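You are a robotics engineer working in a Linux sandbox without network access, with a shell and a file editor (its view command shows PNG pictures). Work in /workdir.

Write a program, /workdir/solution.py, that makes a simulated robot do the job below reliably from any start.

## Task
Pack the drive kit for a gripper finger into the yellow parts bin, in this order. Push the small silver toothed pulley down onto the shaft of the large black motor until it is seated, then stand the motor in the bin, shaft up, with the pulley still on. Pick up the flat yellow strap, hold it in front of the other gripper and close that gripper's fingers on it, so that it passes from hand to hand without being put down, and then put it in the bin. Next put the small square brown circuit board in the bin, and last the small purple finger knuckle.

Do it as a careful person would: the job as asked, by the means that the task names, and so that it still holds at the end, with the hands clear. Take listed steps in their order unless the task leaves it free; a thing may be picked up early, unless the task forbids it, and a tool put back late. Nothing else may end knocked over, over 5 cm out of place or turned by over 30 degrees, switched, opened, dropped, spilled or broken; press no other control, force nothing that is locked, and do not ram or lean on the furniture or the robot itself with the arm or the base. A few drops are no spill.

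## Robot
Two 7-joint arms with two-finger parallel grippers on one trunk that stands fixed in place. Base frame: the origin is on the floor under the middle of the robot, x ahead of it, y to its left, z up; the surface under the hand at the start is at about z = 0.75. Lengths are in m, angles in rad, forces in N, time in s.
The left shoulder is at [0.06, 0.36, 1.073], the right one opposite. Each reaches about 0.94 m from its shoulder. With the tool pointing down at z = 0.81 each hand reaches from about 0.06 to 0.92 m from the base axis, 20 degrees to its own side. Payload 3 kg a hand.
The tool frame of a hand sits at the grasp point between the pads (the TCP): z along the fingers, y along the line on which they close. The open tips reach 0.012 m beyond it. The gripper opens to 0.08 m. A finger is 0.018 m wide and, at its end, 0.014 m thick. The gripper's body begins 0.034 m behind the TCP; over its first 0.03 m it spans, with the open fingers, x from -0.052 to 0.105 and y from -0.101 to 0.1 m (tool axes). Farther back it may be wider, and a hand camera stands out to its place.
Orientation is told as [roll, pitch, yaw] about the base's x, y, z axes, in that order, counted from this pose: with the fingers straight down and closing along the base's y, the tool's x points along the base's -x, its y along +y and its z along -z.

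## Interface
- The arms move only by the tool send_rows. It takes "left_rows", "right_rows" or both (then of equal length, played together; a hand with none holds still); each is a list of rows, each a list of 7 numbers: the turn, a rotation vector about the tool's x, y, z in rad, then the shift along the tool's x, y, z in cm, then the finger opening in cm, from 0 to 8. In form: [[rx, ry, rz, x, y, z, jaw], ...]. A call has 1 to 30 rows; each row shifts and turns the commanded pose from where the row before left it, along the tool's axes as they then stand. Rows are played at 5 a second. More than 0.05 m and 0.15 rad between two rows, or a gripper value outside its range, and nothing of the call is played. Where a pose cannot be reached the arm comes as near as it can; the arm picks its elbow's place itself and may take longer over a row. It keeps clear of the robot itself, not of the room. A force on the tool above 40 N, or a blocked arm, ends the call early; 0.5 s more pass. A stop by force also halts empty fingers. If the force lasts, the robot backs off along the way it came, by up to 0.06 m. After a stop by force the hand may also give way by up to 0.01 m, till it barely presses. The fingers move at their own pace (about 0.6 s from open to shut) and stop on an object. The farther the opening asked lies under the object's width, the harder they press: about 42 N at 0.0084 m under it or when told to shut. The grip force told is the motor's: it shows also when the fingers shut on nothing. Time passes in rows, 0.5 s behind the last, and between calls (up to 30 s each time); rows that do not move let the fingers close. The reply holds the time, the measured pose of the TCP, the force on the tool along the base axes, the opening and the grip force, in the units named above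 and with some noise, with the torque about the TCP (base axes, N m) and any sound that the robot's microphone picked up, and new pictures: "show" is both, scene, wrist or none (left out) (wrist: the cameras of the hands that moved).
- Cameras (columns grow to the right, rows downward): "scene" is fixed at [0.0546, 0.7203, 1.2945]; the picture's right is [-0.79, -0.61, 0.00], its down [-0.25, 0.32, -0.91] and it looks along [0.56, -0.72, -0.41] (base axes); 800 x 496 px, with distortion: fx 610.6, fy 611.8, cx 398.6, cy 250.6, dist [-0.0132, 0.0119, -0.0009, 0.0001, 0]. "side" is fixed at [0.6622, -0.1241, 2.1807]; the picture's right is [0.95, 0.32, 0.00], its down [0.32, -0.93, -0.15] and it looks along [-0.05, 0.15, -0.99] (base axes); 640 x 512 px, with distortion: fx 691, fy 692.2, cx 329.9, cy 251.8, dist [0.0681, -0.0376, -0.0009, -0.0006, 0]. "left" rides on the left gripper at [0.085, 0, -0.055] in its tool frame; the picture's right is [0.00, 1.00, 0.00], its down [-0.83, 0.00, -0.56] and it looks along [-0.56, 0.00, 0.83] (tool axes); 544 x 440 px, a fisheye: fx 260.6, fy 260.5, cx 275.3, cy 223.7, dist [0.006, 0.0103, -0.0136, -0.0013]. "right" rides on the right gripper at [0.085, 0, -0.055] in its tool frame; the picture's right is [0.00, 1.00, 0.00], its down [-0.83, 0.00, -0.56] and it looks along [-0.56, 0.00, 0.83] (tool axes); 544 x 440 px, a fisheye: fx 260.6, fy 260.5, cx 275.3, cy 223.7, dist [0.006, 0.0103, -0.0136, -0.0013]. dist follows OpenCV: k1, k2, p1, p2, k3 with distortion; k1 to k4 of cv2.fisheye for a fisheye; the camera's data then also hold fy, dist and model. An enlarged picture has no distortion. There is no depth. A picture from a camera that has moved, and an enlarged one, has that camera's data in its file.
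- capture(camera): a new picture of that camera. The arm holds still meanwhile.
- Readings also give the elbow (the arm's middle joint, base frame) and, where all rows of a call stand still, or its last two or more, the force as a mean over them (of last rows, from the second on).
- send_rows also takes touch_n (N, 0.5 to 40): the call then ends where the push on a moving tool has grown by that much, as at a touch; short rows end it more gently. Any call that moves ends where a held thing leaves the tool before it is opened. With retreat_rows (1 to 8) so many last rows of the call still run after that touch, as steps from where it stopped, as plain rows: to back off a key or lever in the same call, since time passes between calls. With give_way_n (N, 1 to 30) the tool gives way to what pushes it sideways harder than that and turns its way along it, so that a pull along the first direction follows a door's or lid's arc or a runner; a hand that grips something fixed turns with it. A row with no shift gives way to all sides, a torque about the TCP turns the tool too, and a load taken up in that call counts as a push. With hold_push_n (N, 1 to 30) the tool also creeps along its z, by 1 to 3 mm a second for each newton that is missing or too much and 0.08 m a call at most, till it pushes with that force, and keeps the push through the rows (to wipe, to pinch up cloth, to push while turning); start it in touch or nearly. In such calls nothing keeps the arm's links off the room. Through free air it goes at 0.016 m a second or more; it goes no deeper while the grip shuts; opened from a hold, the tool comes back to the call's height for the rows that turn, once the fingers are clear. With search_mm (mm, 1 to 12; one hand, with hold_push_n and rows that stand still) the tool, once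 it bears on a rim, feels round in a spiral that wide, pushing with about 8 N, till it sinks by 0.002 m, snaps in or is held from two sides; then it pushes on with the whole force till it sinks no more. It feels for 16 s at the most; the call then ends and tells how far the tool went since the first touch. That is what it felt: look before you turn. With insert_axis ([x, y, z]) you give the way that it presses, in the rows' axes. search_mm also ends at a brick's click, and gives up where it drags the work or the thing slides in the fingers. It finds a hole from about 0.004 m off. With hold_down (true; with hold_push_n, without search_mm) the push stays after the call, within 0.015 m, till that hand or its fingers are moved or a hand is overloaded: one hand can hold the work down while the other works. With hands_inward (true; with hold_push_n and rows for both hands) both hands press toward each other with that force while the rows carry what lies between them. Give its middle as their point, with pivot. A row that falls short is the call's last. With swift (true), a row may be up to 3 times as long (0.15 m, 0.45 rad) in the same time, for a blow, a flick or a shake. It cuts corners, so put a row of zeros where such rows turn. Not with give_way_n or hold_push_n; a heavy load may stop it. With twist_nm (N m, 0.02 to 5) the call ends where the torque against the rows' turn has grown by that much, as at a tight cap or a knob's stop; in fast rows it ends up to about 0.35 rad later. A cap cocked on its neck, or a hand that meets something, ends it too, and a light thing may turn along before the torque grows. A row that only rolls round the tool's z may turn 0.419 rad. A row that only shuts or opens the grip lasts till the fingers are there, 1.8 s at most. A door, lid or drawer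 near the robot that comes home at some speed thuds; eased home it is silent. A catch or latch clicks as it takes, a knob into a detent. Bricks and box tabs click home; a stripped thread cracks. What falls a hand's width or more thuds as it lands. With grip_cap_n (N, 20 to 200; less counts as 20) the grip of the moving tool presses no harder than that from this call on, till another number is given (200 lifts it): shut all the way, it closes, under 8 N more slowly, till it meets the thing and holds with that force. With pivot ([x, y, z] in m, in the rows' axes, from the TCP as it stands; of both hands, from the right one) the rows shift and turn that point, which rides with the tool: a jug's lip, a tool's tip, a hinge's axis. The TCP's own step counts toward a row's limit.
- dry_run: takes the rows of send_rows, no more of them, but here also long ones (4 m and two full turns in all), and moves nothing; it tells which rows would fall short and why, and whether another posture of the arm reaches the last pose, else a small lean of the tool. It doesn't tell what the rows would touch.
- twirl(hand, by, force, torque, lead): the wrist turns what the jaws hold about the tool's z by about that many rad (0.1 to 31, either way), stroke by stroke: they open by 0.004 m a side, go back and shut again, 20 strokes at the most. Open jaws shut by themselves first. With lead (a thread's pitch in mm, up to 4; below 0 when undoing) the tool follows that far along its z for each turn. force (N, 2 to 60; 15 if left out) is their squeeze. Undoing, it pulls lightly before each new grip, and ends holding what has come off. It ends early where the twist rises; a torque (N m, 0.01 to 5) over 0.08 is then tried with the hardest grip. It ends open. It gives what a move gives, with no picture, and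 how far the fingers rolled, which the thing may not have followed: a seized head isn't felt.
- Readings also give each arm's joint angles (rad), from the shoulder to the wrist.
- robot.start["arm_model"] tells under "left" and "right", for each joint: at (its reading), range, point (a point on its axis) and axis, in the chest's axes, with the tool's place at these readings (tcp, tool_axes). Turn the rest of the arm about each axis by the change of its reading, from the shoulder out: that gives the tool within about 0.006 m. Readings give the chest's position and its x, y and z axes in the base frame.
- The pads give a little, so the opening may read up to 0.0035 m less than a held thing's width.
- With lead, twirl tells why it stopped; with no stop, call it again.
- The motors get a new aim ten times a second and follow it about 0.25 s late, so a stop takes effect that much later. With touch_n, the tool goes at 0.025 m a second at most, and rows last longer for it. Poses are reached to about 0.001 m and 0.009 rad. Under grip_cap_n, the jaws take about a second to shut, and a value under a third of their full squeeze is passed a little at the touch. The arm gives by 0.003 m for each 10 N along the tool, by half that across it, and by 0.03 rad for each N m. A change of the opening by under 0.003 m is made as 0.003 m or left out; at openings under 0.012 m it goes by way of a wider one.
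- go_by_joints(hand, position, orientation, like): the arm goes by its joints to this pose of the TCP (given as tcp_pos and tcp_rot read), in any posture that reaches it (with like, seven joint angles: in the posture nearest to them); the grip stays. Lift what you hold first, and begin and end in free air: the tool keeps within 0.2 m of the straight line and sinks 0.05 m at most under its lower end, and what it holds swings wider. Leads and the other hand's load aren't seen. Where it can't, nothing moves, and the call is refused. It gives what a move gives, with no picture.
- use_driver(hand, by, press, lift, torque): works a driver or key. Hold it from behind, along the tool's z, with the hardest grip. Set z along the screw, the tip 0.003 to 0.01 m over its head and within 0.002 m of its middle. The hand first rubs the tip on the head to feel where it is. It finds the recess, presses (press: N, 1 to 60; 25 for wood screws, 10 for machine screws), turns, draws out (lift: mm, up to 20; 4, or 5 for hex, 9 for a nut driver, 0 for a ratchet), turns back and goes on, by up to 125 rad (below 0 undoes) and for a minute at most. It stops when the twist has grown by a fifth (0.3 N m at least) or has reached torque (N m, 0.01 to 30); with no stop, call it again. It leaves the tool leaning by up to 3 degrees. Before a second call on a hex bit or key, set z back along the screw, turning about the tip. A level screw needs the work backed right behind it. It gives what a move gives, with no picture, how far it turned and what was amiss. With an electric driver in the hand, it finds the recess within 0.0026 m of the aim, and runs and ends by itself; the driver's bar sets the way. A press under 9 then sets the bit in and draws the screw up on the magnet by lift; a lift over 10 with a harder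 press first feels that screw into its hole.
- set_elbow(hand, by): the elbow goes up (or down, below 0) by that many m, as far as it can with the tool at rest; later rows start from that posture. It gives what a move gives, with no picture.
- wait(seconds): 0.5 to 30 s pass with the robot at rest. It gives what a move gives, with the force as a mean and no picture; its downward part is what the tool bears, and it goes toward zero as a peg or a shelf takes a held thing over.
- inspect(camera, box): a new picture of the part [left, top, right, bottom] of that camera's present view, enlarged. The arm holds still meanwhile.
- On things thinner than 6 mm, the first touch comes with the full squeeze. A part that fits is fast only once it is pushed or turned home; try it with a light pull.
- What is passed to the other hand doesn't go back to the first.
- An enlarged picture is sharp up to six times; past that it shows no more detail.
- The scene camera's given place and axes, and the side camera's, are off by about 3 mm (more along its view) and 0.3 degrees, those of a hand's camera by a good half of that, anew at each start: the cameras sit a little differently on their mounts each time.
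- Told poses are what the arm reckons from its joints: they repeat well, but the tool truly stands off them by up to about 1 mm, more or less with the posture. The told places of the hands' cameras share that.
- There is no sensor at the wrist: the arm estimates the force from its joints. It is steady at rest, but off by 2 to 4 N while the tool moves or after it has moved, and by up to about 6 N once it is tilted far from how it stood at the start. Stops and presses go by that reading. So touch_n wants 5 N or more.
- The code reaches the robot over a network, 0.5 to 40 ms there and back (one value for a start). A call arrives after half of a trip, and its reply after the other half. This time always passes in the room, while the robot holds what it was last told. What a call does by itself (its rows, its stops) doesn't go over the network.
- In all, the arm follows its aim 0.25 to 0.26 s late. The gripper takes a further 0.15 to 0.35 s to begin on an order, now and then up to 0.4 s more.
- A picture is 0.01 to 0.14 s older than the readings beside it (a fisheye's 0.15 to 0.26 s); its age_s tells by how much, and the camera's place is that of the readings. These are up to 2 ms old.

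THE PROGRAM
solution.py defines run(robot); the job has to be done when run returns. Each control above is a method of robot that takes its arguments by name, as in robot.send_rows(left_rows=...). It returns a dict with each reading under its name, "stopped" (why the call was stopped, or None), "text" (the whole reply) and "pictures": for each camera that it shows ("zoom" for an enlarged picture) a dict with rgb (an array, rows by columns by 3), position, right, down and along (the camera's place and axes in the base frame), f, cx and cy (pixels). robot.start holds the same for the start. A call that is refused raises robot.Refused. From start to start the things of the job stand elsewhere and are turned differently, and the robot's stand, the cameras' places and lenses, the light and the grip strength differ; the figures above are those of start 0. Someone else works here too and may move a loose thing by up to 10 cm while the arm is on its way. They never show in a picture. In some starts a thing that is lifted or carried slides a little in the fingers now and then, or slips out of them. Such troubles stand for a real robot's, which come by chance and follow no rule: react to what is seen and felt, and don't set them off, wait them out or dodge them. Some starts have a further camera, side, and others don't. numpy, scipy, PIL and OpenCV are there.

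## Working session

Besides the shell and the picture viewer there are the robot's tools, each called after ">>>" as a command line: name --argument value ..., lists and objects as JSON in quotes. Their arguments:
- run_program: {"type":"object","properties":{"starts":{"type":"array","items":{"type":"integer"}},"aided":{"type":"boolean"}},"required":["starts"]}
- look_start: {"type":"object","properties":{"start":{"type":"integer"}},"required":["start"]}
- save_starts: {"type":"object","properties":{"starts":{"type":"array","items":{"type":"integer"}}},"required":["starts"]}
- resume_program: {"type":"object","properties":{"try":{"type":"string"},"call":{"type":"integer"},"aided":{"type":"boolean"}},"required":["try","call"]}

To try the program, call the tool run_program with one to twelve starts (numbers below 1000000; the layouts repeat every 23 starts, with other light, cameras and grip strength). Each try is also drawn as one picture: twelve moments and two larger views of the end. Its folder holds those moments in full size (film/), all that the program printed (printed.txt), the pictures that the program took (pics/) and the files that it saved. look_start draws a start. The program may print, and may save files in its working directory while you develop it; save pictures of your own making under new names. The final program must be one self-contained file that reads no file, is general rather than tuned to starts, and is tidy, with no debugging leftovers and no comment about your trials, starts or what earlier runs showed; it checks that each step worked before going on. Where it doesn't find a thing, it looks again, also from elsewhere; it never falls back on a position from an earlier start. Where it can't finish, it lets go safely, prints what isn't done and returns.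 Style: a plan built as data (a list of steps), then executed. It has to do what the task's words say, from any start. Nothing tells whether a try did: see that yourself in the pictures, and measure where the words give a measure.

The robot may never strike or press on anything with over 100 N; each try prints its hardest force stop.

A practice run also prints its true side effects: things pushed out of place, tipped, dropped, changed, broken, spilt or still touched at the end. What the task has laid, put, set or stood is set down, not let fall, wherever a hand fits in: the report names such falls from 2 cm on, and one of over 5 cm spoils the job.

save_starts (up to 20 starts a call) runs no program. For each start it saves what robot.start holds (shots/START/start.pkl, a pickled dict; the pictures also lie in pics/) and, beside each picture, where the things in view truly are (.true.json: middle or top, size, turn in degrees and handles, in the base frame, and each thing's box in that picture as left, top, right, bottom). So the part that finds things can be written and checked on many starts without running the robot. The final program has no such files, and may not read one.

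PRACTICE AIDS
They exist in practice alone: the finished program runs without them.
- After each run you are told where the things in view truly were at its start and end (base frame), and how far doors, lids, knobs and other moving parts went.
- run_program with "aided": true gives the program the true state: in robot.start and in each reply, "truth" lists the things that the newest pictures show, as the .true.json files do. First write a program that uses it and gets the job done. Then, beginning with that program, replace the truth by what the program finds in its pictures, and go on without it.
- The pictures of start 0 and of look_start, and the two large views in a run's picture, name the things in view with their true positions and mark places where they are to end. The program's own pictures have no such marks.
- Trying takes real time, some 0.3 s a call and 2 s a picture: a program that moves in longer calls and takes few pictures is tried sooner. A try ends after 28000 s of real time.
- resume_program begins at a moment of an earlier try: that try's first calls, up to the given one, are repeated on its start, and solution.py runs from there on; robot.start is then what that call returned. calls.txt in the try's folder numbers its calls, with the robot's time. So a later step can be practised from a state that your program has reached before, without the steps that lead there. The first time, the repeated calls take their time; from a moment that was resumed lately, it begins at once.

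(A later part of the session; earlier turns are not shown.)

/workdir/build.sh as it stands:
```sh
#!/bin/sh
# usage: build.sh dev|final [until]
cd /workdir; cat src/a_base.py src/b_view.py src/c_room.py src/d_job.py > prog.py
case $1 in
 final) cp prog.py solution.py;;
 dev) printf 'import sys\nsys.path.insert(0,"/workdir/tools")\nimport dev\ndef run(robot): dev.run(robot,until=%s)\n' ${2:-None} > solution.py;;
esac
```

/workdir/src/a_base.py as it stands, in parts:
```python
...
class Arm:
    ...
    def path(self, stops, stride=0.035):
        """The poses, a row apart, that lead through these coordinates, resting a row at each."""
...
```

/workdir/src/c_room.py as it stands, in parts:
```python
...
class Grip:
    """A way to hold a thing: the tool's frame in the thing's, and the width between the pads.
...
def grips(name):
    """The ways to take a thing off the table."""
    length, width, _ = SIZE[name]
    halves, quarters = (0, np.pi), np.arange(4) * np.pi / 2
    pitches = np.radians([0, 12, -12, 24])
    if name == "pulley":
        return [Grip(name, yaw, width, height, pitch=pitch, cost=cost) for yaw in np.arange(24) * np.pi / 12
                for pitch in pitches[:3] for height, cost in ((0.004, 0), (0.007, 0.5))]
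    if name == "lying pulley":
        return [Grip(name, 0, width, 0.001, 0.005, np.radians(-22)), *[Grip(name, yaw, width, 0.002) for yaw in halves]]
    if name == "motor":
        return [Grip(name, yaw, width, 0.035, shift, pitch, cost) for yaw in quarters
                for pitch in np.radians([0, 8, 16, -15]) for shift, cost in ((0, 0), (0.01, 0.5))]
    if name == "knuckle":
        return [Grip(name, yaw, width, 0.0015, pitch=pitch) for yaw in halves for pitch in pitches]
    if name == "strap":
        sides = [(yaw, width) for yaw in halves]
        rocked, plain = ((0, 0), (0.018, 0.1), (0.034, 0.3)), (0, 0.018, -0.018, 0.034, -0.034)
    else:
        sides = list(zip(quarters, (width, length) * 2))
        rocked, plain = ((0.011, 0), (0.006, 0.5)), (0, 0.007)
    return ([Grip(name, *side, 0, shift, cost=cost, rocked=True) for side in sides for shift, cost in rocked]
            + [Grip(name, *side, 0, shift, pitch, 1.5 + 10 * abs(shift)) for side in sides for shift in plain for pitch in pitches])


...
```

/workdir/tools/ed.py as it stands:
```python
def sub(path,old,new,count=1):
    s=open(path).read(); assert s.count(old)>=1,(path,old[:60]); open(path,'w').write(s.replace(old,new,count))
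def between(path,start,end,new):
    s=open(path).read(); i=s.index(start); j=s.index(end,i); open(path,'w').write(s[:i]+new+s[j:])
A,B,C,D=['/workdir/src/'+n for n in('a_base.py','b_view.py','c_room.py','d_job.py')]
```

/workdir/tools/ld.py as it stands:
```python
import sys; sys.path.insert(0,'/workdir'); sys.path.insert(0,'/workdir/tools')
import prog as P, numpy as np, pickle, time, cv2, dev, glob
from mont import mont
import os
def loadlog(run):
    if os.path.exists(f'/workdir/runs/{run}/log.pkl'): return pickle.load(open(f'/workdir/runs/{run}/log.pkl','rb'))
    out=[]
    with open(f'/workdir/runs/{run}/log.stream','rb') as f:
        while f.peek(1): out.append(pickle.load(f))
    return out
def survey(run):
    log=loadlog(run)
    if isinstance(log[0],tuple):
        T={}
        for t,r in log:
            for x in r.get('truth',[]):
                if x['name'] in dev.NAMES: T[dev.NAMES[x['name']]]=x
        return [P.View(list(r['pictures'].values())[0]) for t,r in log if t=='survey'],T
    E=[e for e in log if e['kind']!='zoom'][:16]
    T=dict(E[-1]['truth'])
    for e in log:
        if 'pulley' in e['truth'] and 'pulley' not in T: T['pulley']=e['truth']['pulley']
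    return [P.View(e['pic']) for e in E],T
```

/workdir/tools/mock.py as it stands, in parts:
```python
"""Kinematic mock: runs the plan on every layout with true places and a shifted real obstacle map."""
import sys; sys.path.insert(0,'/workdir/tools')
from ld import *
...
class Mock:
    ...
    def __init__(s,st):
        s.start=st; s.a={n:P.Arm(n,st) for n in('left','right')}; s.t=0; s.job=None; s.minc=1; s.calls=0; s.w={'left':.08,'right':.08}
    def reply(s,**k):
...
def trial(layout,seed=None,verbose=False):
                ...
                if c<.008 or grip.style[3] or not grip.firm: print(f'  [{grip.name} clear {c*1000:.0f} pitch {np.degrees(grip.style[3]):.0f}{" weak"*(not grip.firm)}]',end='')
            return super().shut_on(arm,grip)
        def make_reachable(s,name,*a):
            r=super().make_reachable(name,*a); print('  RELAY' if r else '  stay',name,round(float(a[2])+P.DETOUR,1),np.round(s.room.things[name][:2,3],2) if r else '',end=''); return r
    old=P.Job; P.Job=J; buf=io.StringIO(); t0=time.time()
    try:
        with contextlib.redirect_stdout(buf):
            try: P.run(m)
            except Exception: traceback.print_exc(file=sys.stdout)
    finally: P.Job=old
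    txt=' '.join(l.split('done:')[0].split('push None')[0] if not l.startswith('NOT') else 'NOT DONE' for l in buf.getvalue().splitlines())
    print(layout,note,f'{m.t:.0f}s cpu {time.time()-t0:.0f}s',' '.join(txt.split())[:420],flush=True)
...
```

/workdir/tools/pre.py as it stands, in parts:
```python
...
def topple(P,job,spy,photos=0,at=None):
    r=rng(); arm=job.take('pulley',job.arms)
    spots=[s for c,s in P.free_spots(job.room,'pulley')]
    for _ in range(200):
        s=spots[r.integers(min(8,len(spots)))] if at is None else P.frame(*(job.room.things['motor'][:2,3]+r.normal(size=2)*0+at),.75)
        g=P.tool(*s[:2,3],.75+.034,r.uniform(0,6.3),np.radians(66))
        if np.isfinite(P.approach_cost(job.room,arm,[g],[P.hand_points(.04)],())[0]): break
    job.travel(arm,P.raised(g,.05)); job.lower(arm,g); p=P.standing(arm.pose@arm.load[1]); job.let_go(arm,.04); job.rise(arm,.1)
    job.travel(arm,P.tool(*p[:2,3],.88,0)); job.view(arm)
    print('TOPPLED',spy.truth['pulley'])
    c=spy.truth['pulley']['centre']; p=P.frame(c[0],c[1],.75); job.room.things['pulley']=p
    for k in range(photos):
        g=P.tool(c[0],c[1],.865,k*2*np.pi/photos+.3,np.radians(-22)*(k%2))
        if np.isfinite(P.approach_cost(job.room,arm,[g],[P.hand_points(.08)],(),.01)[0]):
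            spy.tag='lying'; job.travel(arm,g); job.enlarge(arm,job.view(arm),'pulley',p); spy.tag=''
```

```bash
cd /workdir && cat > /tmp/e.py <<'E'
import sys; sys.path.insert(0,'/workdir/tools')
from ed import *
sub(C,'''        return [Grip(name, 0, width, 0.001, 0.005, np.radians(-22)), *[Grip(name, yaw, width, 0.002) for yaw in halves]]
''','''        tipping = Grip(name, 0, width, 0.001, 0.005, np.radians(-22))
        return [tipping, *[Grip(name, *side, 0.002, pitch=pitch, cost=0.5) for side in all_sides for pitch in pitches]]
''')
sub(C,'''    pitches = np.radians([0, 12, -12, 24])
''','''    all_sides = list(zip(quarters, (width, length) * 2))
    pitches = np.radians([0, 12, -12, 24])
''')
sub(C,'''        sides = list(zip(quarters, (width, length) * 2))
        rocked''','''        sides = all_sides
        rocked''')
sub('/workdir/tools/mock.py',"except Exception: traceback.print_exc(file=sys.stdout)","except Exception: traceback.print_exc(limit=-3,file=sys.stderr)")
E
python /tmp/e.py; ./build.sh dev; export OMP_NUM_THREADS=1; (LYING=1 timeout 550 python tools/mock.py -1 6 5 > v/m1.txt 2>&1 &  LYING=1 timeout 550 python tools/mock.py 3 17 18 15 > v/m2.txt 2>&1; wait); cat v/m1.txt v/m2.txt | cut -c1-300
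```

```text
6  106s cpu 25s [lying pulley clear 13 pitch 24] RELAY lying pulley inf [ 0.54 -0.12] reset left [lying pulley clear 27 pitch -22] reset right
5  126s cpu 28s [motor clear 24 pitch 8] RELAY lying pulley inf [ 0.68 -0.05] [lying pulley clear 17 pitch 24] RELAY lying pulley inf [ 0.54 -0.3 ] [lying pulley clear 33 pitch -22] reset left
17 moved board to [ 0.441 -0.043] 183s cpu 46s RELAY lying pulley inf [ 0.63 -0.05] RELAY lying pulley inf [ 0.69 -0.05]slide the pulley onto the motor's shaft: found no way to get at the lying pulley reset left RELAY lying pulley inf [ 0.69 -0.05] [lying pulley clear 11 pitch -12] RELAY lying pulle
18 moved motor to [ 0.421 -0.174] 104s cpu 25s [lying pulley clear 4 pitch 0] RELAY lying pulley inf [0.49 0.18] [lying pulley clear 70 pitch -22] reset left
15 moved board to [ 0.581 -0.274] 135s cpu 31s RELAY lying pulley inf [ 0.63 -0.15] RELAY lying pulley inf [ 0.57 -0.17] [lying pulley clear 19 pitch -22] reset left reset right
```

```bash
cd /workdir && cat > /tmp/a.py <<'E'
import sys,os; sys.path.insert(0,'/workdir/tools'); os.environ['LYING']='1'
import mock; P=mock.P
g=P.grips; P.grips=lambda n:[x for x in g(n) if n!='lying pulley' or x.cost<.4 or (x.style[3]==0 and x.width>.017)]
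mock.trial(6)
E
OMP_NUM_THREADS=1 python /tmp/a.py 2>&1 | cut -c1-200
```

```text
Traceback (most recent call last):
  File "/workdir/prog.py", line 1125, in set_jaw
    self.play({arm: [arm.pose]}, **options)
    ~~~~~~~~~^^^^^^^^^^^^^^^^^^^^^^^^^^^^^^
  File "/workdir/prog.py", line 1072, in play
    stopped = self.note(self.robot.send_rows(**part, **options))["stopped"]
                        ~~~~~~~~~~~~~~~~~~~~^^^^^^^^^^^^^^^^^^^
  File "/workdir/tools/mock.py", line 38, in send_rows
    s.w[n]=r[6]/100 if r[6] else (s.w[n] if s.job.arms[n=='right'].load else s.expect-.001)
                                                                             ^^^^^^^^
AttributeError: 'Mock' object has no attribute 'expect'
6  9s cpu 10s 
```

```bash
cd /workdir && sed -i 's/s.t=0; s.job=None; s.minc=1;/s.t=0; s.expect=.02; s.job=None; s.minc=1;/' tools/mock.py && sed -i 's/\.75+\.034/.75+.037/' tools/pre.py && echo '{"watch":[306],"drop_from":400,"drop":{"pulley":20,"motor":26,"strap":70,"board":28,"knuckle":28},"pre":{"326":[1,"topple",0],"327":[1,"topple",0],"328":[1,"topple",0],"329":[1,"topple",0],"330":[1,"topple",0]}}' > v/dev.json; ./build.sh dev
```

```text
(no output)
```

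>>> run_program --starts '[306,326,327,328,329,330,400,402,405]' --aided true

```text
start 306: the program ran to its end; ended at 419 s after 289 calls; force stops 0; side effects: none; picture: runs/025_start306/film.png
truly, at the start (base frame, m): large stepper motor shaft middle [0.599, -0.124, 0.809], turned to -0.0 degrees (shut 0.0, open 360.0); large stepper motor middle [0.598, -0.12, 0.775], turned 106.0 degrees; spares bin top [0.649, 0.22, 0.754], turned -84.0 degrees; yellow motor strap middle [0.48, -0.141, 0.752], turned 145.0 degrees; parts bin middle [0.649, 0.22, 0.812], turned -84.0 degrees; brown prototype board middle [0.615, 0.011, 0.752], turned -131.0 degrees; small purple finger knuckle middle [0.576, 0.379, 0.756], turned 80.0 degrees; boom signal wire middle [0.685, -0.283, 0.98]; boom forearm middle [0.667, -0.358, 1.056], turned to 0.0 degrees (shut 0.0, open 25.0); boom servo wire middle [0.697, -0.288, 0.966]; boom video cable middle [0.731, -0.294, 0.98]; camera head middle [0.793, -0.214, 1.034], turned to 0.0 degrees (shut 0.0, open 40.0); camera head lead middle [0.776, -0.262, 1.01]; boom upper link middle [0.662, -0.389, 0.987], turned to -0.0 degrees (shut 0.0, open 20.0); lens focus ring middle [0.822, -0.177, 1.041], turned to 0.0 degrees (shut 0.0, open 120.0); boom turntable middle [0.707, -0.299, 0.852], turned to -0.0 degrees (shut 0.0, open 20.0)
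truly, at the end (base frame, m): large stepper motor shaft middle [0.635, 0.242, 0.813], turned to 0.0 degrees (shut 0.0, open 360.0); large stepper motor middle [0.64, 0.242, 0.779], turned 6.0 degrees; spares bin top [0.649, 0.22, 0.754], turned -84.0 degrees; yellow motor strap middle [0.589, 0.201, 0.756], turned 97.0 degrees; parts bin middle [0.649, 0.22, 0.812], turned -84.0 degrees; brown prototype board middle [0.596, 0.175, 0.76], turned 0.0 degrees; small purple finger knuckle middle [0.596, 0.174, 0.768], turned -83.0 degrees; bottle cap middle [0.46, -0.65, 0.966], turned 90.0 degrees; boom forearm middle [0.667, -0.358, 1.056], turned to 0.0 degrees (shut 0.0, open 25.0); boom upper link middle [0.662, -0.389, 0.987], turned to -0.0 degrees (shut 0.0, open 20.0); water bottle middle [0.46, -0.65, 0.854], turned 90.0 degrees; boom signal wire middle [0.685, -0.283, 0.98]; boom servo wire middle [0.697, -0.288, 0.966]; boom video cable middle [0.731, -0.294, 0.98]
truly, parts that move: large stepper motor shaft turns from 0 (shut) to 360 (open) degrees: -0 at the start, -0 to -0 on the way, 0 at the end; boom forearm turns from 0 (shut) to 25 (open) degrees: 0 at the start, 0 to 0 on the way, 0 at the end; camera head turns from 0 (shut) to 40 (open) degrees: 0 at the start, 0 to 0 on the way, 0 at the end; boom upper link turns from 0 (shut) to 20 (open) degrees: -0 at the start, -0 to -0 on the way, -0 at the end; lens focus ring turns from 0 (shut) to 120 (open) degrees: 0 at the start, 0 to 0 on the way, 0 at the end; boom turntable turns from 0 (shut) to 20 (open) degrees: -0 at the start, -0 to -0 on the way, 0 at the end; press lever turns from 0 (shut) to 125 (open) degrees: -0 at the start, -0 to -0 on the way, -0 at the end; press ram slides from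 0 (shut) to 34 (open) mm: 0 at the start, 0 to 0 on the way, 0 at the end
#41 survey found only ['bin', 'motor', 'pulley', 'strap', 'board']
#239 sim 419s real 633s cpu 66s 343MB

start 326: the program ran to its end; ended at 929 s after 566 calls; force stops 16, the hardest at 47 N; side effects: motor pulley tipped; picture: runs/025_start326/film.png
truly, at the start (base frame, m): large stepper motor shaft middle [0.556, -0.133, 0.809], turned to -0.0 degrees (shut 0.0, open 360.0); large stepper motor middle [0.553, -0.136, 0.775], turned -130.0 degrees; spares bin top [0.645, 0.244, 0.754], turned 31.0 degrees; yellow motor strap middle [0.596, -0.025, 0.752], turned 8.0 degrees; parts bin middle [0.645, 0.244, 0.812], turned 31.0 degrees; brown prototype board middle [0.71, -0.117, 0.752], turned -122.0 degrees; small purple finger knuckle middle [0.442, 0.053, 0.756], turned -135.0 degrees; boom forearm middle [0.667, -0.408, 1.056], turned to 0.0 degrees (shut 0.0, open 25.0); boom signal wire middle [0.685, -0.333, 0.98]; boom servo wire middle [0.697, -0.338, 0.966]; boom upper link middle [0.662, -0.439, 0.987], turned to -0.0 degrees (shut 0.0, open 20.0); boom video cable middle [0.731, -0.344, 0.98]; camera head lead middle [0.776, -0.312, 1.01]; camera head middle [0.793, -0.264, 1.034], turned to 0.0 degrees (shut 0.0, open 40.0); press lever middle [0.766, 0.53, 1.031], turned to -0.0 degrees (shut 0.0, open 125.0); lens focus ring middle [0.822, -0.227, 1.041], turned to 0.0 degrees (shut 0.0, open 120.0)
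truly, at the end (base frame, m): large stepper motor shaft middle [0.555, -0.137, 0.809], turned to 0.4 degrees (shut 0.0, open 360.0); large stepper motor middle [0.552, -0.14, 0.775], turned -130.0 degrees; spares bin top [0.645, 0.244, 0.754], turned 31.0 degrees; yellow motor strap middle [0.596, -0.025, 0.752], turned 8.0 degrees; parts bin middle [0.645, 0.244, 0.812], turned 31.0 degrees; brown prototype board middle [0.71, -0.117, 0.752], turned -122.0 degrees; small purple finger knuckle middle [0.442, 0.053, 0.756], turned -135.0 degrees; bottle cap middle [0.46, -0.7, 0.966], turned 90.0 degrees; boom forearm middle [0.667, -0.408, 1.056], turned to 0.0 degrees (shut 0.0, open 25.0); boom upper link middle [0.662, -0.439, 0.987], turned to -0.0 degrees (shut 0.0, open 20.0); water bottle middle [0.46, -0.7, 0.854], turned 90.0 degrees; boom signal wire middle [0.685, -0.333, 0.98]; boom servo wire middle [0.697, -0.338, 0.966]; boom video cable middle [0.731, -0.344, 0.98]; press lever middle [0.766, 0.53, 1.031], turned to -0.0 degrees (shut 0.0, open 125.0)
truly, parts that move: large stepper motor shaft turns from 0 (shut) to 360 (open) degrees: -0 at the start, -0 to 0.4 on the way, 0.4 at the end; boom forearm turns from 0 (shut) to 25 (open) degrees: 0 at the start, 0 to 0 on the way, 0 at the end; boom upper link turns from 0 (shut) to 20 (open) degrees: -0 at the start, -0 to -0 on the way, -0 at the end; camera head turns from 0 (shut) to 40 (open) degrees: 0 at the start, 0 to 0 on the way, 0 at the end; press lever turns from 0 (shut) to 125 (open) degrees: -0 at the start, -0 to -0 on the way, -0 at the end; lens focus ring turns from 0 (shut) to 120 (open) degrees: 0 at the start, 0 to 0 on the way, 0 at the end; boom turntable turns from 0 (shut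) to 20 (open) degrees: -0 at the start, -0 to -0 on the way, -0 at the end
nd): the force on the tool passed its limit at 42 N (the readings are from after the stop); the commanded
#166 stopped in row 8 (left hand): the force on the tool passed its limit at 47 N (the readings are from after the stop); the commanded
#168 press the pulley home: the pulley did not snap home
#225 stopped in row 7 (left hand): the force on the tool passed its limit at 44 N (the readings are from after the stop); the commanded
#226 stopped in row 8 (left hand): the force on the tool passed its limit at 45 N (the readings are from after the stop); the commanded
#228 press the pulley home: the pulley did not snap home
#283 stopped in row 7 (left hand): the force on the tool passed its limit at 40 N (the readings are from after the stop); the commanded
#284 stopped in row 8 (left hand): the force on the tool passed its limit at 46 N (the readings are from after the stop); the commanded
#286 press the pulley home: the pulley did not snap home
#342 stopped in row 6 (left hand): the force on the tool passed its limit at 42 N (the readings are from after the stop); the commanded
#343 stopped in row 8 (left hand): the force on the tool passed its limit at 44 N (the readings are from after the stop); the commanded
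#345 press the pulley home: the pulley did not snap home
#400 stopped in row 6 (left hand): the force on the tool passed its limit at 42 N (the readings are from after the stop); the commanded
#401 stopped in row 8 (left hand): the force on the tool passed its limit at 44 N (the readings are from after the stop); the commanded
#403 press the pulley home: the pulley did not snap home
#459 stopped in row 6 (left hand): the force on the tool passed its limit at 42 N (the readings are from after the stop); the commanded
#460 stopped in row 8 (left hand): the force on the tool passed its limit at 43 N (the readings are from after the stop); the commanded
#462 press the pulley home: the pulley did not snap home
#517 stopped in row 6 (left hand): the force on the tool passed its limit at 40 N (the readings are from after the stop); the commanded
#518 stopped in row 8 (left hand): the force on the tool passed its limit at 46 N (the readings are from after the stop); the commanded
#520 press the pulley home: the pulley did not snap home
#564 NOT done: press the pulley home; stand the motor in the bin; pass the strap from hand to hand; put the strap in the bin; put the circuit board in the bin; put the knuckle in the bin
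#566 sim 929s real 1066s cpu 122s 363MB

start 327: the program ran to its end; ended at 790 s after 397 calls; force stops 0; side effects: none; picture: runs/025_start327/film.png
truly, at the start (base frame, m): large stepper motor shaft middle [0.754, -0.034, 0.809], turned to -0.0 degrees (shut 0.0, open 360.0); large stepper motor middle [0.75, -0.036, 0.775], turned -149.0 degrees; spares bin top [0.732, 0.162, 0.754], turned -5.0 degrees; yellow motor strap middle [0.642, -0.237, 0.752], turned -159.0 degrees; parts bin middle [0.732, 0.162, 0.812], turned -5.0 degrees; brown prototype board middle [0.562, 0.125, 0.752], turned -171.0 degrees; small purple finger knuckle middle [0.492, 0.444, 0.756], turned -179.0 degrees; boom forearm middle [0.717, -0.358, 1.056], turned to 0.0 degrees (shut 0.0, open 25.0); boom signal wire middle [0.735, -0.283, 0.98]; boom servo wire middle [0.747, -0.288, 0.966]; boom upper link middle [0.712, -0.389, 0.987], turned to -0.0 degrees (shut 0.0, open 20.0); boom video cable middle [0.781, -0.294, 0.98]; camera head lead middle [0.826, -0.262, 1.01]; camera head middle [0.843, -0.214, 1.034], turned to 0.0 degrees (shut 0.0, open 40.0); lens focus ring middle [0.872, -0.177, 1.041], turned to 0.0 degrees (shut 0.0, open 120.0); boom turntable middle [0.757, -0.299, 0.852], turned to -0.0 degrees (shut 0.0, open 20.0)
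truly, at the end (base frame, m): large stepper motor shaft middle [0.7, 0.152, 0.813], turned to -0.3 degrees (shut 0.0, open 360.0); large stepper motor middle [0.704, 0.152, 0.779], turned -5.0 degrees; spares bin top [0.732, 0.162, 0.754], turned -5.0 degrees; yellow motor strap middle [0.738, 0.094, 0.756], turned 174.0 degrees; parts bin middle [0.732, 0.162, 0.812], turned -5.0 degrees; brown prototype board middle [0.767, 0.102, 0.758], turned -6.0 degrees; small purple finger knuckle middle [0.76, 0.1, 0.767], turned -6.0 degrees; bottle cap middle [0.51, -0.65, 0.966], turned 90.0 degrees; water bottle middle [0.51, -0.65, 0.854], turned 90.0 degrees; boom forearm middle [0.717, -0.358, 1.056], turned to 0.0 degrees (shut 0.0, open 25.0); boom upper link middle [0.712, -0.389, 0.987], turned to -0.0 degrees (shut 0.0, open 20.0)
truly, parts that move: large stepper motor shaft turns from 0 (shut) to 360 (open) degrees: -0 at the start, -0.3 to -0 on the way, -0.3 at the end; boom forearm turns from 0 (shut) to 25 (open) degrees: 0 at the start, 0 to 0 on the way, 0 at the end; boom upper link turns from 0 (shut) to 20 (open) degrees: -0 at the start, -0 to -0 on the way, -0 at the end; camera head turns from 0 (shut) to 40 (open) degrees: 0 at the start, 0 to 0 on the way, 0 at the end; lens focus ring turns from 0 (shut) to 120 (open) degrees: 0 at the start, 0 to 0 on the way, 0 at the end; boom turntable turns from 0 (shut) to 20 (open) degrees: -0 at the start, -0 to -0 on the way, -0 at the end; press lever turns from 0 (shut) to 125 (open) degrees: -0 at the start, -0 to -0 on the way, -0 at the end; press ram slides from 0 (shut) to 34 (open) mm: 0 at the start, 0 to 0 on the way, 0 at the end
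TOPPLED {'name': 'toothed pulley', 'centre': [0.54, -0.118, 0.759], 'size': [0.018, 0.017, 0.016], 'yaw': -9.0, 'tilt': 90, 'foot_top_z': [0.746, 0.771]}
#74 slide the pulley onto the motor's shaft: the pulley has been turned over
#228 SHIFT strap True 3.7
#250 LOAD strap r unclear [-16.5   0.5   4.9] tilt 23 depth 5.9 moved [0. 0. 0.] err [2.2 1.1 1.2]
#282 board is at [0.613, 0.076, 0.752] -172.0 0 was [0.562, 0.125, 0.752]
#286 put the circuit board in the bin: the fingers missed the board
#339 board is at [0.572, 0.117, 0.752] -173.0 0 was [0.613, 0.076, 0.752]
#340 DRAG board [0.612 0.076] -> [0.57  0.119] pitch -28 [0.572, 0.117, 0.752]
#340 SHIFT board True inf
#397 sim 790s real 1054s cpu 170s 354MB

start 328: the program ran to its end; ended at 673 s after 340 calls; force stops 0; side effects: brown prototype board was let fall 2 cm into its place; picture: runs/025_start328/film.png
truly, at the start (base frame, m): large stepper motor shaft middle [0.569, -0.262, 0.809], turned to 0.0 degrees (shut 0.0, open 360.0); large stepper motor middle [0.568, -0.266, 0.775], turned -107.0 degrees; spares bin top [0.728, 0.113, 0.754], turned -38.0 degrees; yellow motor strap middle [0.649, -0.25, 0.752], turned -102.0 degrees; parts bin middle [0.728, 0.113, 0.812], turned -38.0 degrees; brown prototype board middle [0.73, -0.083, 0.752], turned -68.0 degrees; small purple finger knuckle middle [0.679, 0.362, 0.756], turned 89.0 degrees; boom forearm middle [0.717, -0.408, 1.056], turned to 0.0 degrees (shut 0.0, open 25.0); boom signal wire middle [0.735, -0.333, 0.98]; boom servo wire middle [0.747, -0.338, 0.966]; boom upper link middle [0.712, -0.439, 0.987], turned to -0.0 degrees (shut 0.0, open 20.0); boom video cable middle [0.781, -0.344, 0.98]; press lever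 middle [0.816, 0.53, 1.031], turned to -0.0 degrees (shut 0.0, open 125.0); camera head lead middle [0.826, -0.312, 1.01]; camera head middle [0.843, -0.264, 1.034], turned to 0.0 degrees (shut 0.0, open 40.0); boom turntable middle [0.757, -0.349, 0.852], turned to -0.0 degrees (shut 0.0, open 20.0)
truly, at the end (base frame, m): large stepper motor shaft middle [0.697, 0.124, 0.813], turned to -0.2 degrees (shut 0.0, open 360.0); large stepper motor middle [0.7, 0.128, 0.779], turned 52.0 degrees; spares bin top [0.728, 0.113, 0.754], turned -38.0 degrees; yellow motor strap middle [0.698, 0.062, 0.756], turned -27.0 degrees; parts bin middle [0.728, 0.113, 0.812], turned -38.0 degrees; brown prototype board middle [0.716, 0.058, 0.758], turned -28.0 degrees; small purple finger knuckle middle [0.707, 0.05, 0.766], turned 137.0 degrees; bottle cap middle [0.51, -0.7, 0.966], turned 90.0 degrees; boom forearm middle [0.717, -0.408, 1.056], turned to 0.0 degrees (shut 0.0, open 25.0); boom upper link middle [0.712, -0.439, 0.987], turned to -0.0 degrees (shut 0.0, open 20.0); water bottle middle [0.51, -0.7, 0.854], turned 90.0 degrees; boom signal wire middle [0.735, -0.333, 0.98]
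truly, parts that move: large stepper motor shaft turns from 0 (shut) to 360 (open) degrees: 0 at the start, -0.2 to 0 on the way, -0.2 at the end; boom forearm turns from 0 (shut) to 25 (open) degrees: 0 at the start, 0 to 0 on the way, 0 at the end; boom upper link turns from 0 (shut) to 20 (open) degrees: -0 at the start, -0 to -0 on the way, -0 at the end; press lever turns from 0 (shut) to 125 (open) degrees: -0 at the start, -0 to -0 on the way, -0 at the end; camera head turns from 0 (shut) to 40 (open) degrees: 0 at the start, 0 to 0 on the way, 0 at the end; boom turntable turns from 0 (shut) to 20 (open) degrees: -0 at the start, -0 to -0 on the way, -0 at the end; lens focus ring turns from 0 (shut) to 120 (open) degrees: 0 at the start, 0 to 0 on the way, 0 at the end; press ram slides from 0 (shut) to 34 (open) mm: 0 at the start, 0 to 0 on the way, 0 at the end
TOPPLED {'name': 'toothed pulley', 'centre': [0.559, -0.147, 0.759], 'size': [0.018, 0.017, 0.016], 'yaw': -162.0, 'tilt': 90, 'foot_top_z': [0.746, 0.771]}
#69 slide the pulley onto the motor's shaft: the pulley has been turned over
#128 SHIFT lying pulley True inf
#282 SHIFT board True 5.4
#340 sim 673s real 914s cpu 135s 343MB

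start 329: the program ran to its end; ended at 829 s after 544 calls; force stops 12, the hardest at 43 N; side effects: none; picture: runs/025_start329/film.png
truly, at the start (base frame, m): large stepper motor shaft middle [0.599, -0.124, 0.809], turned to -0.0 degrees (shut 0.0, open 360.0); large stepper motor middle [0.598, -0.12, 0.775], turned 106.0 degrees; spares bin top [0.649, 0.22, 0.754], turned -84.0 degrees; yellow motor strap middle [0.48, -0.141, 0.752], turned 145.0 degrees; parts bin middle [0.649, 0.22, 0.812], turned -84.0 degrees; brown prototype board middle [0.615, 0.011, 0.752], turned -131.0 degrees; small purple finger knuckle middle [0.576, 0.379, 0.756], turned 80.0 degrees; boom signal wire middle [0.685, -0.283, 0.98]; camera head middle [0.793, -0.214, 1.034], turned to 0.0 degrees (shut 0.0, open 40.0); boom servo wire middle [0.697, -0.288, 0.966]; boom forearm middle [0.667, -0.358, 1.056], turned to 0.0 degrees (shut 0.0, open 25.0); camera head lead middle [0.776, -0.262, 1.01]; boom video cable middle [0.731, -0.294, 0.98]; lens focus ring middle [0.822, -0.177, 1.041], turned to 0.0 degrees (shut 0.0, open 120.0); boom upper link middle [0.662, -0.389, 0.987], turned to -0.0 degrees (shut 0.0, open 20.0); boom turntable middle [0.707, -0.299, 0.852], turned to -0.0 degrees (shut 0.0, open 20.0)
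truly, at the end (base frame, m): large stepper motor shaft middle [0.619, -0.143, 0.809], turned to 0.5 degrees (shut 0.0, open 360.0); large stepper motor middle [0.618, -0.138, 0.775], turned 106.0 degrees; spares bin top [0.649, 0.22, 0.754], turned -84.0 degrees; yellow motor strap middle [0.48, -0.141, 0.752], turned 145.0 degrees; parts bin middle [0.649, 0.22, 0.812], turned -84.0 degrees; brown prototype board middle [0.615, 0.011, 0.752], turned -131.0 degrees; small purple finger knuckle middle [0.576, 0.379, 0.756], turned 80.0 degrees; bottle cap middle [0.46, -0.65, 0.966], turned 90.0 degrees; boom forearm middle [0.667, -0.358, 1.056], turned to 0.0 degrees (shut 0.0, open 25.0); boom upper link middle [0.662, -0.389, 0.987], turned to -0.0 degrees (shut 0.0, open 20.0); water bottle middle [0.46, -0.65, 0.854], turned 90.0 degrees; boom signal wire middle [0.685, -0.283, 0.98]; boom servo wire middle [0.697, -0.288, 0.966]; boom video cable middle [0.731, -0.294, 0.98]
truly, parts that move: large stepper motor shaft turns from 0 (shut) to 360 (open) degrees: -0 at the start, -0 to 0.5 on the way, 0.5 at the end; camera head turns from 0 (shut) to 40 (open) degrees: 0 at the start, 0 to 0 on the way, 0 at the end; boom forearm turns from 0 (shut) to 25 (open) degrees: 0 at the start, 0 to 0 on the way, 0 at the end; lens focus ring turns from 0 (shut) to 120 (open) degrees: 0 at the start, 0 to 0 on the way, 0 at the end; boom upper link turns from 0 (shut) to 20 (open) degrees: -0 at the start, -0 to -0 on the way, -0 at the end; boom turntable turns from 0 (shut) to 20 (open) degrees: -0 at the start, -0 to -0 on the way, -0 at the end; press lever turns from 0 (shut) to 125 (open) degrees: -0 at the start, -0 to -0 on the way, -0 at the end; press ram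 slides from 0 (shut) to 34 (open) mm: 0 at the start, 0 to 0 on the way, 0 at the end
TOPPLED {'name': 'toothed pulley', 'centre': [0.48, -0.284, 0.758], 'size': [0.018, 0.017, 0.016], 'yaw': -44.0, 'tilt': 180, 'foot_top_z': [0.75, 0.766]}
#105 stopped in row 6 (left hand): the force on the tool passed its limit at 43 N (the readings are from after the stop); the commanded
#106 stopped in row 8 (left hand): the force on the tool passed its limit at 43 N (the readings are from after the stop); the commanded
#108 press the pulley home: the pulley did not snap home
#161 stopped in row 6 (left hand): the force on the tool passed its limit at 42 N (the readings are from after the stop); the commanded
#162 stopped in row 8 (left hand): the force on the tool passed its limit at 42 N (the readings are from after the stop); the commanded
#164 press the pulley home: the pulley did not snap home
#217 stopped in row 6 (left hand): the force on the tool passed its limit at 41 N (the readings are from after the stop); the commanded
#218 stopped in row 8 (left hand): the force on the tool passed its limit at 41 N (the readings are from after the stop); the commanded
#220 press the pulley home: the pulley did not snap home
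#273 stopped in row 6 (left hand): the force on the tool passed its limit at 42 N (the readings are from after the stop); the commanded
#276 press the pulley home: the pulley did not snap home
#329 stopped in row 6 (left hand): the force on the tool passed its limit at 42 N (the readings are from after the stop); the commanded
#332 press the pulley home: the pulley did not snap home
#385 stopped in row 6 (left hand): the force on the tool passed its limit at 42 N (the readings are from after the stop); the commanded
#388 press the pulley home: the pulley did not snap home
#441 stopped in row 6 (left hand): the force on the tool passed its limit at 42 N (the readings are from after the stop); the commanded
#442 stopped in row 8 (left hand): the force on the tool passed its limit at 41 N (the readings are from after the stop); the commanded
#444 press the pulley home: the pulley did not snap home
#497 stopped in row 6 (left hand): the force on the tool passed its limit at 42 N (the readings are from after the stop); the commanded
#500 press the pulley home: the pulley did not snap home
#542 NOT done: press the pulley home; stand the motor in the bin; pass the strap from hand to hand; put the strap in the bin; put the circuit board in the bin; put the knuckle in the bin
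#544 sim 829s real 994s cpu 118s 351MB

start 330: the program ran to its end; ended at 803 s after 466 calls; force stops 0; side effects: none; picture: runs/025_start330/film.png
truly, at the start (base frame, m): large stepper motor shaft middle [0.696, -0.221, 0.809], turned to -0.0 degrees (shut 0.0, open 360.0); large stepper motor middle [0.692, -0.221, 0.775], turned 176.0 degrees; spares bin top [0.706, 0.153, 0.754], turned -14.0 degrees; yellow motor strap middle [0.644, -0.159, 0.752], turned 179.0 degrees; parts bin middle [0.706, 0.153, 0.812], turned -14.0 degrees; brown prototype board middle [0.571, -0.351, 0.752], turned 163.0 degrees; small purple finger knuckle middle [0.451, 0.24, 0.756], turned -29.0 degrees; boom forearm middle [0.717, -0.408, 1.056], turned to 0.0 degrees (shut 0.0, open 25.0); boom upper link middle [0.712, -0.439, 0.987], turned to -0.0 degrees (shut 0.0, open 20.0); boom signal wire middle [0.735, -0.333, 0.98]; boom servo wire middle [0.747, -0.338, 0.966]; boom video cable middle [0.781, -0.344, 0.98]; camera head lead middle [0.826, -0.312, 1.01]; camera head middle [0.843, -0.264, 1.034], turned to 0.0 degrees (shut 0.0, open 40.0); boom turntable middle [0.757, -0.349, 0.852], turned to -0.0 degrees (shut 0.0, open 20.0); bottle cap middle [0.51, -0.7, 0.966], turned 90.0 degrees
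truly, at the end (base frame, m): large stepper motor middle [0.715, 0.131, 0.779], turned -104.0 degrees; spares bin top [0.706, 0.153, 0.754], turned -14.0 degrees; yellow motor strap middle [0.676, 0.095, 0.756], turned 167.0 degrees; parts bin middle [0.706, 0.153, 0.812], turned -14.0 degrees; brown prototype board middle [0.652, 0.108, 0.758], turned -17.0 degrees; small purple finger knuckle middle [0.658, 0.104, 0.767], turned 170.0 degrees; bottle cap middle [0.51, -0.7, 0.966], turned 90.0 degrees; boom forearm middle [0.717, -0.408, 1.056], turned to 0.0 degrees (shut 0.0, open 25.0); boom upper link middle [0.712, -0.439, 0.987], turned to -0.0 degrees (shut 0.0, open 20.0); water bottle middle [0.51, -0.7, 0.854], turned 90.0 degrees; boom signal wire middle [0.735, -0.333, 0.98]
truly, parts that move: large stepper motor shaft turns from 0 (shut) to 360 (open) degrees: -0 at the start, -0 to 0.1 on the way, 0.1 at the end; boom forearm turns from 0 (shut) to 25 (open) degrees: 0 at the start, 0 to 0 on the way, 0 at the end; boom upper link turns from 0 (shut) to 20 (open) degrees: -0 at the start, -0 to -0 on the way, -0 at the end; camera head turns from 0 (shut) to 40 (open) degrees: 0 at the start, 0 to 0 on the way, 0 at the end; boom turntable turns from 0 (shut) to 20 (open) degrees: -0 at the start, -0 to -0 on the way, -0 at the end; lens focus ring turns from 0 (shut) to 120 (open) degrees: 0 at the start, 0 to 0 on the way, 0 at the end; press lever turns from 0 (shut) to 125 (open) degrees: -0 at the start, -0 to -0 on the way, -0 at the end; press ram slides from 0 (shut) to 34 (open) mm: 0 at the start, 0 to 0 on the way, 0 at the end
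TOPPLED {'name': 'toothed pulley', 'centre': [0.616, 0.006, 0.759], 'size': [0.018, 0.017, 0.016], 'yaw': -180.0, 'tilt': 90, 'foot_top_z': [0.746, 0.771]}
#65 SHIFT pulley False 0.4
#70 slide the pulley onto the motor's shaft: the pulley has been turned over
#153 stopped in row 7 (right hand): the held thing left the tool; the commanded pose is now the measured one thud
#154 slide the pulley onto the motor's shaft: the pulley slipped out of the right hand
#302 NOT SEEN strap
#344 survey found only ['bin', 'board', 'knuckle', 'motor']
#344 the strap has left the bench, but could not be seen in its place
#344 SHIFT board False 2.5
#363 stopped in row 5 (right hand): the held thing left the tool; the commanded pose is now the measured one
#364 put the circuit board in the bin: the board slipped out of the right hand
#406 SHIFT board False 2.7
#466 sim 803s real 1022s cpu 152s 357MB

start 400: the program ran to its end; ended at 1052 s after 578 calls; force stops 0; side effects: cable clip was pushed out of place; picture: runs/025_start400/film.png
truly, at the start (base frame, m): large stepper motor shaft middle [0.526, -0.172, 0.809], turned to 0.0 degrees (shut 0.0, open 360.0); large stepper motor middle [0.531, -0.171, 0.775], turned 9.0 degrees; spares bin top [0.772, 0.112, 0.754], turned -99.0 degrees; yellow motor strap middle [0.673, -0.245, 0.752], turned -3.0 degrees; parts bin middle [0.772, 0.112, 0.812], turned -99.0 degrees; brown prototype board middle [0.807, -0.097, 0.752], turned -116.0 degrees; small purple finger knuckle middle [0.457, 0.126, 0.756], turned 100.0 degrees; boom forearm middle [0.717, -0.458, 1.056], turned to 0.0 degrees (shut 0.0, open 25.0); press lever middle [0.816, 0.48, 1.031], turned to -0.0 degrees (shut 0.0, open 125.0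); boom signal wire middle [0.735, -0.383, 0.98]; boom servo wire middle [0.747, -0.388, 0.966]; boom upper link middle [0.712, -0.489, 0.987], turned to -0.0 degrees (shut 0.0, open 20.0); boom video cable middle [0.781, -0.394, 0.98]; camera head middle [0.843, -0.313, 1.034], turned to 0.0 degrees (shut 0.0, open 40.0); press ram middle [0.89, 0.44, 0.903], slid to 0.0 (shut 0.0, open 0.034); camera head lead middle [0.826, -0.362, 1.01]
truly, at the end (base frame, m): large stepper motor shaft middle [0.764, 0.138, 0.813], turned to 0.2 degrees (shut 0.0, open 360.0); large stepper motor middle [0.763, 0.134, 0.779], turned -99.0 degrees; spares bin top [0.772, 0.112, 0.754], turned -99.0 degrees; yellow motor strap middle [0.706, 0.109, 0.756], turned 82.0 degrees; parts bin middle [0.772, 0.112, 0.812], turned -99.0 degrees; brown prototype board middle [0.712, 0.082, 0.76], turned 162.0 degrees; small purple finger knuckle middle [0.711, 0.092, 0.768], turned 82.0 degrees; bottle cap middle [0.51, -0.75, 0.966], turned 90.0 degrees; boom forearm middle [0.717, -0.458, 1.056], turned to 0.0 degrees (shut 0.0, open 25.0); boom upper link middle [0.712, -0.489, 0.987], turned to -0.0 degrees (shut 0.0, open 20.0); boom signal wire middle [0.735, -0.383, 0.98]; water bottle middle [0.51, -0.75, 0.854], turned 90.0 degrees; boom servo wire middle [0.747, -0.388, 0.966]
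truly, parts that move: large stepper motor shaft turns from 0 (shut) to 360 (open) degrees: 0 at the start, 0 to 0.2 on the way, 0.2 at the end; boom forearm turns from 0 (shut) to 25 (open) degrees: 0 at the start, 0 to 0 on the way, 0 at the end; press lever turns from 0 (shut) to 125 (open) degrees: -0 at the start, -0 to -0 on the way, -0 at the end; boom upper link turns from 0 (shut) to 20 (open) degrees: -0 at the start, -0 to -0 on the way, -0 at the end; camera head turns from 0 (shut) to 40 (open) degrees: 0 at the start, 0 to 0 on the way, 0 at the end; press ram slides from 0 (shut) to 34 (open) mm: 0 at the start, 0 to 0 on the way, 0 at the end; lens focus ring turns from 0 (shut) to 120 (open) degrees: 0 at the start, 0 to 0 on the way, 0 at the end; boom turntable turns from 0 (shut) to 20 (open) degrees: -0 at the start, -0 to -0 on the way, -0 at the end
#94 DROP motor [ 0.527 -0.172  0.952]
#95 the held thing left the tool (injected)
#96 stand the motor in the bin: the motor slipped out of the left hand
#179 DROP strap [ 0.594 -0.099  0.951]
#180 the held thing left the tool (injected)
#181 pass the strap from hand to hand: the strap slipped out of the right hand
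#292 SHIFT board True 8.0
#309 DROP board [0.559 0.008 0.964]
#310 the held thing left the tool (injected)
#311 put the circuit board in the bin: the board slipped out of the left hand
#368 LOAD board l  [-0.5 -0.3 14.4] tilt -6 depth 0.5 moved [-0.5 -0.3  4.4] err [-1.3 -0.9  3.6]
#374 SHIFT board True 4.3
#391 stopped in row 10 (left hand): the held thing left the tool; the commanded pose is now the measured one thud
#392 put the circuit board in the bin: the board slipped out of the left hand
#448 LOAD board l  [-7.5  0.1 12.7] tilt -1 depth 1.4 moved [-0.5  0.1  2.7] err [-1.3 -0.5  2. ]
#454 SHIFT board True 5.9
#497 DROP knuckle [0.575 0.112 0.883]
#498 the held thing left the tool (injected)
#499 put the knuckle in the bin: the knuckle slipped out of the left hand
#556 LOAD knuckle l unclear [0.  0.  7.5] tilt 0 depth 10.5 moved [0. 0. 0.] err [0.8 0.2 1.1]
#570 sim 1052s real 1444s cpu 232s 355MB

start 402: the program ran to its end; ended at 1113 s after 732 calls; force stops 0; side effects: perfboard was dropped, not set down; small part was dropped, not set down; brown prototype board was let fall 19 cm into its place; small purple finger knuckle was let fall 17 cm into its place; picture: runs/025_start402/film.png
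truly, at the start (base frame, m): large stepper motor shaft middle [0.596, -0.206, 0.809], turned to -0.0 degrees (shut 0.0, open 360.0); large stepper motor middle [0.6, -0.206, 0.775], turned 3.0 degrees; spares bin top [0.676, 0.311, 0.754], turned 100.0 degrees; yellow motor strap middle [0.652, 0.113, 0.752], turned 106.0 degrees; parts bin middle [0.676, 0.311, 0.812], turned 100.0 degrees; brown prototype board middle [0.401, 0.117, 0.752], turned -132.0 degrees; small purple finger knuckle middle [0.594, 0.111, 0.756], turned -143.0 degrees; boom forearm middle [0.667, -0.358, 1.056], turned to 0.0 degrees (shut 0.0, open 25.0); boom signal wire middle [0.685, -0.283, 0.98]; boom servo wire middle [0.697, -0.288, 0.966]; boom upper link middle [0.662, -0.389, 0.987], turned to -0.0 degrees (shut 0.0, open 20.0); boom video cable middle [0.731, -0.294, 0.98]; camera head lead middle [0.776, -0.262, 1.01]; camera head middle [0.793, -0.214, 1.034], turned to 0.0 degrees (shut 0.0, open 40.0); lens focus ring middle [0.822, -0.177, 1.041], turned to 0.0 degrees (shut 0.0, open 120.0); boom turntable middle [0.707, -0.299, 0.852], turned to -0.0 degrees (shut 0.0, open 20.0)
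truly, at the end (base frame, m): large stepper motor shaft middle [0.683, 0.336, 0.813], turned to -0.1 degrees (shut 0.0, open 360.0); large stepper motor middle [0.684, 0.331, 0.779], turned -80.0 degrees; spares bin top [0.676, 0.311, 0.754], turned 100.0 degrees; yellow motor strap middle [0.737, 0.31, 0.756], turned 99.0 degrees; parts bin middle [0.676, 0.311, 0.812], turned 100.0 degrees; brown prototype board middle [0.592, 0.324, 0.756], turned -65.0 degrees; small purple finger knuckle middle [0.69, 0.204, 0.756], turned 51.0 degrees; bottle cap middle [0.46, -0.65, 0.966], turned 90.0 degrees; boom forearm middle [0.667, -0.358, 1.056], turned to 0.0 degrees (shut 0.0, open 25.0); boom upper link middle [0.662, -0.389, 0.987], turned to -0.0 degrees (shut 0.0, open 20.0); water bottle middle [0.46, -0.65, 0.854], turned 90.0 degrees; boom signal wire middle [0.685, -0.283, 0.98]; boom servo wire middle [0.697, -0.288, 0.966]; boom video cable middle [0.731, -0.294, 0.98]
truly, parts that move: large stepper motor shaft turns from 0 (shut) to 360 (open) degrees: -0 at the start, -0.1 to -0 on the way, -0.1 at the end; boom forearm turns from 0 (shut) to 25 (open) degrees: 0 at the start, 0 to 0 on the way, 0 at the end; boom upper link turns from 0 (shut) to 20 (open) degrees: -0 at the start, -0 to -0 on the way, -0 at the end; camera head turns from 0 (shut) to 40 (open) degrees: 0 at the start, 0 to 0 on the way, 0 at the end; lens focus ring turns from 0 (shut) to 120 (open) degrees: 0 at the start, 0 to 0 on the way, 0 at the end; boom turntable turns from 0 (shut) to 20 (open) degrees: -0 at the start, -0 to -0 on the way, -0 at the end; press lever turns from 0 (shut) to 125 (open) degrees: -0 at the start, -0 to -0 on the way, -0 at the end; press ram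 slides from 0 (shut) to 34 (open) mm: 0 at the start, 0 to 0 on the way, 0 at the end
#94 DROP motor [ 0.622 -0.034  0.966]
#95 the held thing left the tool (injected)
#96 stand the motor in the bin: the motor slipped out of the left hand
#180 DROP strap [ 0.521 -0.01   0.973]
#181 the held thing left the tool (injected)
#182 pass the strap from hand to hand: the strap slipped out of the right hand
#247 SHIFT strap True 3.6
#307 DROP board [0.648 0.236 0.964]
#308 the held thing left the tool (injected)
#309 put the circuit board in the bin: the board slipped out of the left hand
#352 survey found only ['bin', 'knuckle', 'motor', 'strap']
#374 DROP knuckle [0.676 0.209 0.965]
#375 the held thing left the tool (injected)
#376 put the knuckle in the bin: the knuckle slipped out of the left hand
#418 SHIFT knuckle False inf
#418 put the knuckle in the bin: found no way to get at the knuckle
#461 survey found only ['bin', 'motor', 'strap']
#465 NOT SEEN knuckle
#465 put the knuckle in the bin: the knuckle is nowhere to be seen
#507 SHIFT knuckle False inf
#507 put the knuckle in the bin: found no way to get at the knuckle
#550 SHIFT knuckle False inf
#550 put the knuckle in the bin: found no way to get at the knuckle
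#593 SHIFT knuckle False inf
#593 put the knuckle in the bin: found no way to get at the knuckle
#636 SHIFT knuckle False inf
#636 put the knuckle in the bin: found no way to get at the knuckle
#679 SHIFT knuckle False inf
#679 put the knuckle in the bin: found no way to get at the knuckle
#722 NOT done: put the knuckle in the bin
#724 sim 1113s real 1426s cpu 158s 372MB

start 405: the program ran to its end; ended at 835 s after 559 calls; force stops 0; side effects: large stepper motor was let fall 14 cm into its place; picture: runs/025_start405/film.png
truly, at the start (base frame, m): large stepper motor shaft middle [0.646, -0.359, 0.809], turned to -0.0 degrees (shut 0.0, open 360.0); large stepper motor middle [0.643, -0.356, 0.775], turned 136.0 degrees; spares bin top [0.756, 0.159, 0.754], turned -92.0 degrees; yellow motor strap middle [0.613, -0.225, 0.752], turned -88.0 degrees; parts bin middle [0.756, 0.159, 0.812], turned -92.0 degrees; brown prototype board middle [0.464, -0.111, 0.752], turned 116.0 degrees; small purple finger knuckle middle [0.652, 0.015, 0.756], turned 113.0 degrees; boom forearm middle [0.717, -0.458, 1.056], turned to 0.0 degrees (shut 0.0, open 25.0); boom upper link middle [0.712, -0.489, 0.987], turned to -0.0 degrees (shut 0.0, open 20.0); boom signal wire middle [0.735, -0.383, 0.98]; boom servo wire middle [0.747, -0.388, 0.966]; boom video cable middle [0.781, -0.394, 0.98]; camera head lead middle [0.826, -0.362, 1.01]; boom turntable middle [0.757, -0.399, 0.852], turned to -0.0 degrees (shut 0.0, open 20.0); camera head middle [0.843, -0.314, 1.034], turned to 0.0 degrees (shut 0.0, open 40.0); bottle cap middle [0.51, -0.75, 0.966], turned 90.0 degrees
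truly, at the end (base frame, m): large stepper motor shaft middle [0.496, 0.069, 0.778], turned to 0.0 degrees (shut 0.0, open 360.0); large stepper motor middle [0.462, 0.067, 0.783], turned 1.0 degrees; spares bin top [0.767, 0.156, 0.754], turned -91.0 degrees; yellow motor strap middle [0.613, -0.225, 0.752], turned -88.0 degrees; parts bin middle [0.767, 0.156, 0.813], turned -91.0 degrees; brown prototype board middle [0.464, -0.111, 0.752], turned 116.0 degrees; small purple finger knuckle middle [0.652, 0.015, 0.756], turned 113.0 degrees; bottle cap middle [0.51, -0.75, 0.966], turned 90.0 degrees; boom forearm middle [0.717, -0.458, 1.056], turned to 0.0 degrees (shut 0.0, open 25.0); boom upper link middle [0.712, -0.489, 0.987], turned to -0.0 degrees (shut 0.0, open 20.0); boom signal wire middle [0.735, -0.383, 0.98]; water bottle middle [0.51, -0.75, 0.854], turned 90.0 degrees; boom servo wire middle [0.747, -0.388, 0.966]
truly, parts that move: large stepper motor shaft turns from 0 (shut) to 360 (open) degrees: -0 at the start, -0 to -0 on the way, 0 at the end; boom forearm turns from 0 (shut) to 25 (open) degrees: 0 at the start, 0 to 0 on the way, 0 at the end; boom upper link turns from 0 (shut) to 20 (open) degrees: -0 at the start, -0 to -0 on the way, -0 at the end; boom turntable turns from 0 (shut) to 20 (open) degrees: -0 at the start, -0 to -0 on the way, -0 at the end; camera head turns from 0 (shut) to 40 (open) degrees: 0 at the start, 0 to 0 on the way, 0 at the end; press lever turns from 0 (shut) to 125 (open) degrees: -0 at the start, -0 to -0 on the way, -0 at the end; lens focus ring turns from 0 (shut) to 120 (open) degrees: 0 at the start, 0 to 0 on the way, 0 at the end; press ram slides from 0 (shut) to 34 (open) mm: 0 at the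 start, 0 to 0 on the way, 0 at the end
#56 DROP pulley [ 0.658 -0.283  0.874]
#57 the held thing left the tool (injected)
#58 slide the pulley onto the motor's shaft: the pulley slipped out of the right hand
#150 stopped in row 4 (right hand): the held thing left the tool; the commanded pose is now the measured one
#151 stand the motor in the bin: the motor slipped out of the right hand
#206 stopped in row 4 (right hand): the held thing left the tool; the commanded pose is now the measured one
#207 stand the motor in the bin: the motor slipped out of the right hand
#266 SHIFT motor True inf
#277 DROP motor [0.643 0.123 0.965]
#278 the held thing left the tool (injected)
#279 stand the motor in the bin: the motor slipped out of the left hand
#321 survey found only ['bin', 'strap', 'board', 'knuckle']
#325 NOT SEEN motor
#325 stand the motor in the bin: the motor is nowhere to be seen
#367 survey found only ['bin', 'strap', 'board', 'knuckle']
#371 NOT SEEN motor
#371 stand the motor in the bin: the motor is nowhere to be seen
#414 survey found only ['bin', 'strap', 'board', 'knuckle']
#418 NOT SEEN motor
#418 stand the motor in the bin: the motor is nowhere to be seen
#460 survey found only ['bin', 'strap', 'board', 'knuckle']
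#464 NOT SEEN motor
#464 stand the motor in the bin: the motor is nowhere to be seen
#506 survey found only ['bin', 'strap', 'board', 'knuckle']
#510 NOT SEEN motor
#510 stand the motor in the bin: the motor is nowhere to be seen
#553 survey found only ['bin', 'strap', 'board', 'knuckle']
#553 NOT done: stand the motor in the bin; pass the strap from hand to hand; put the strap in the bin; put the circuit board in the bin; put the knuckle in the bin
#555 sim 835s real 1048s cpu 159s 365MB
```

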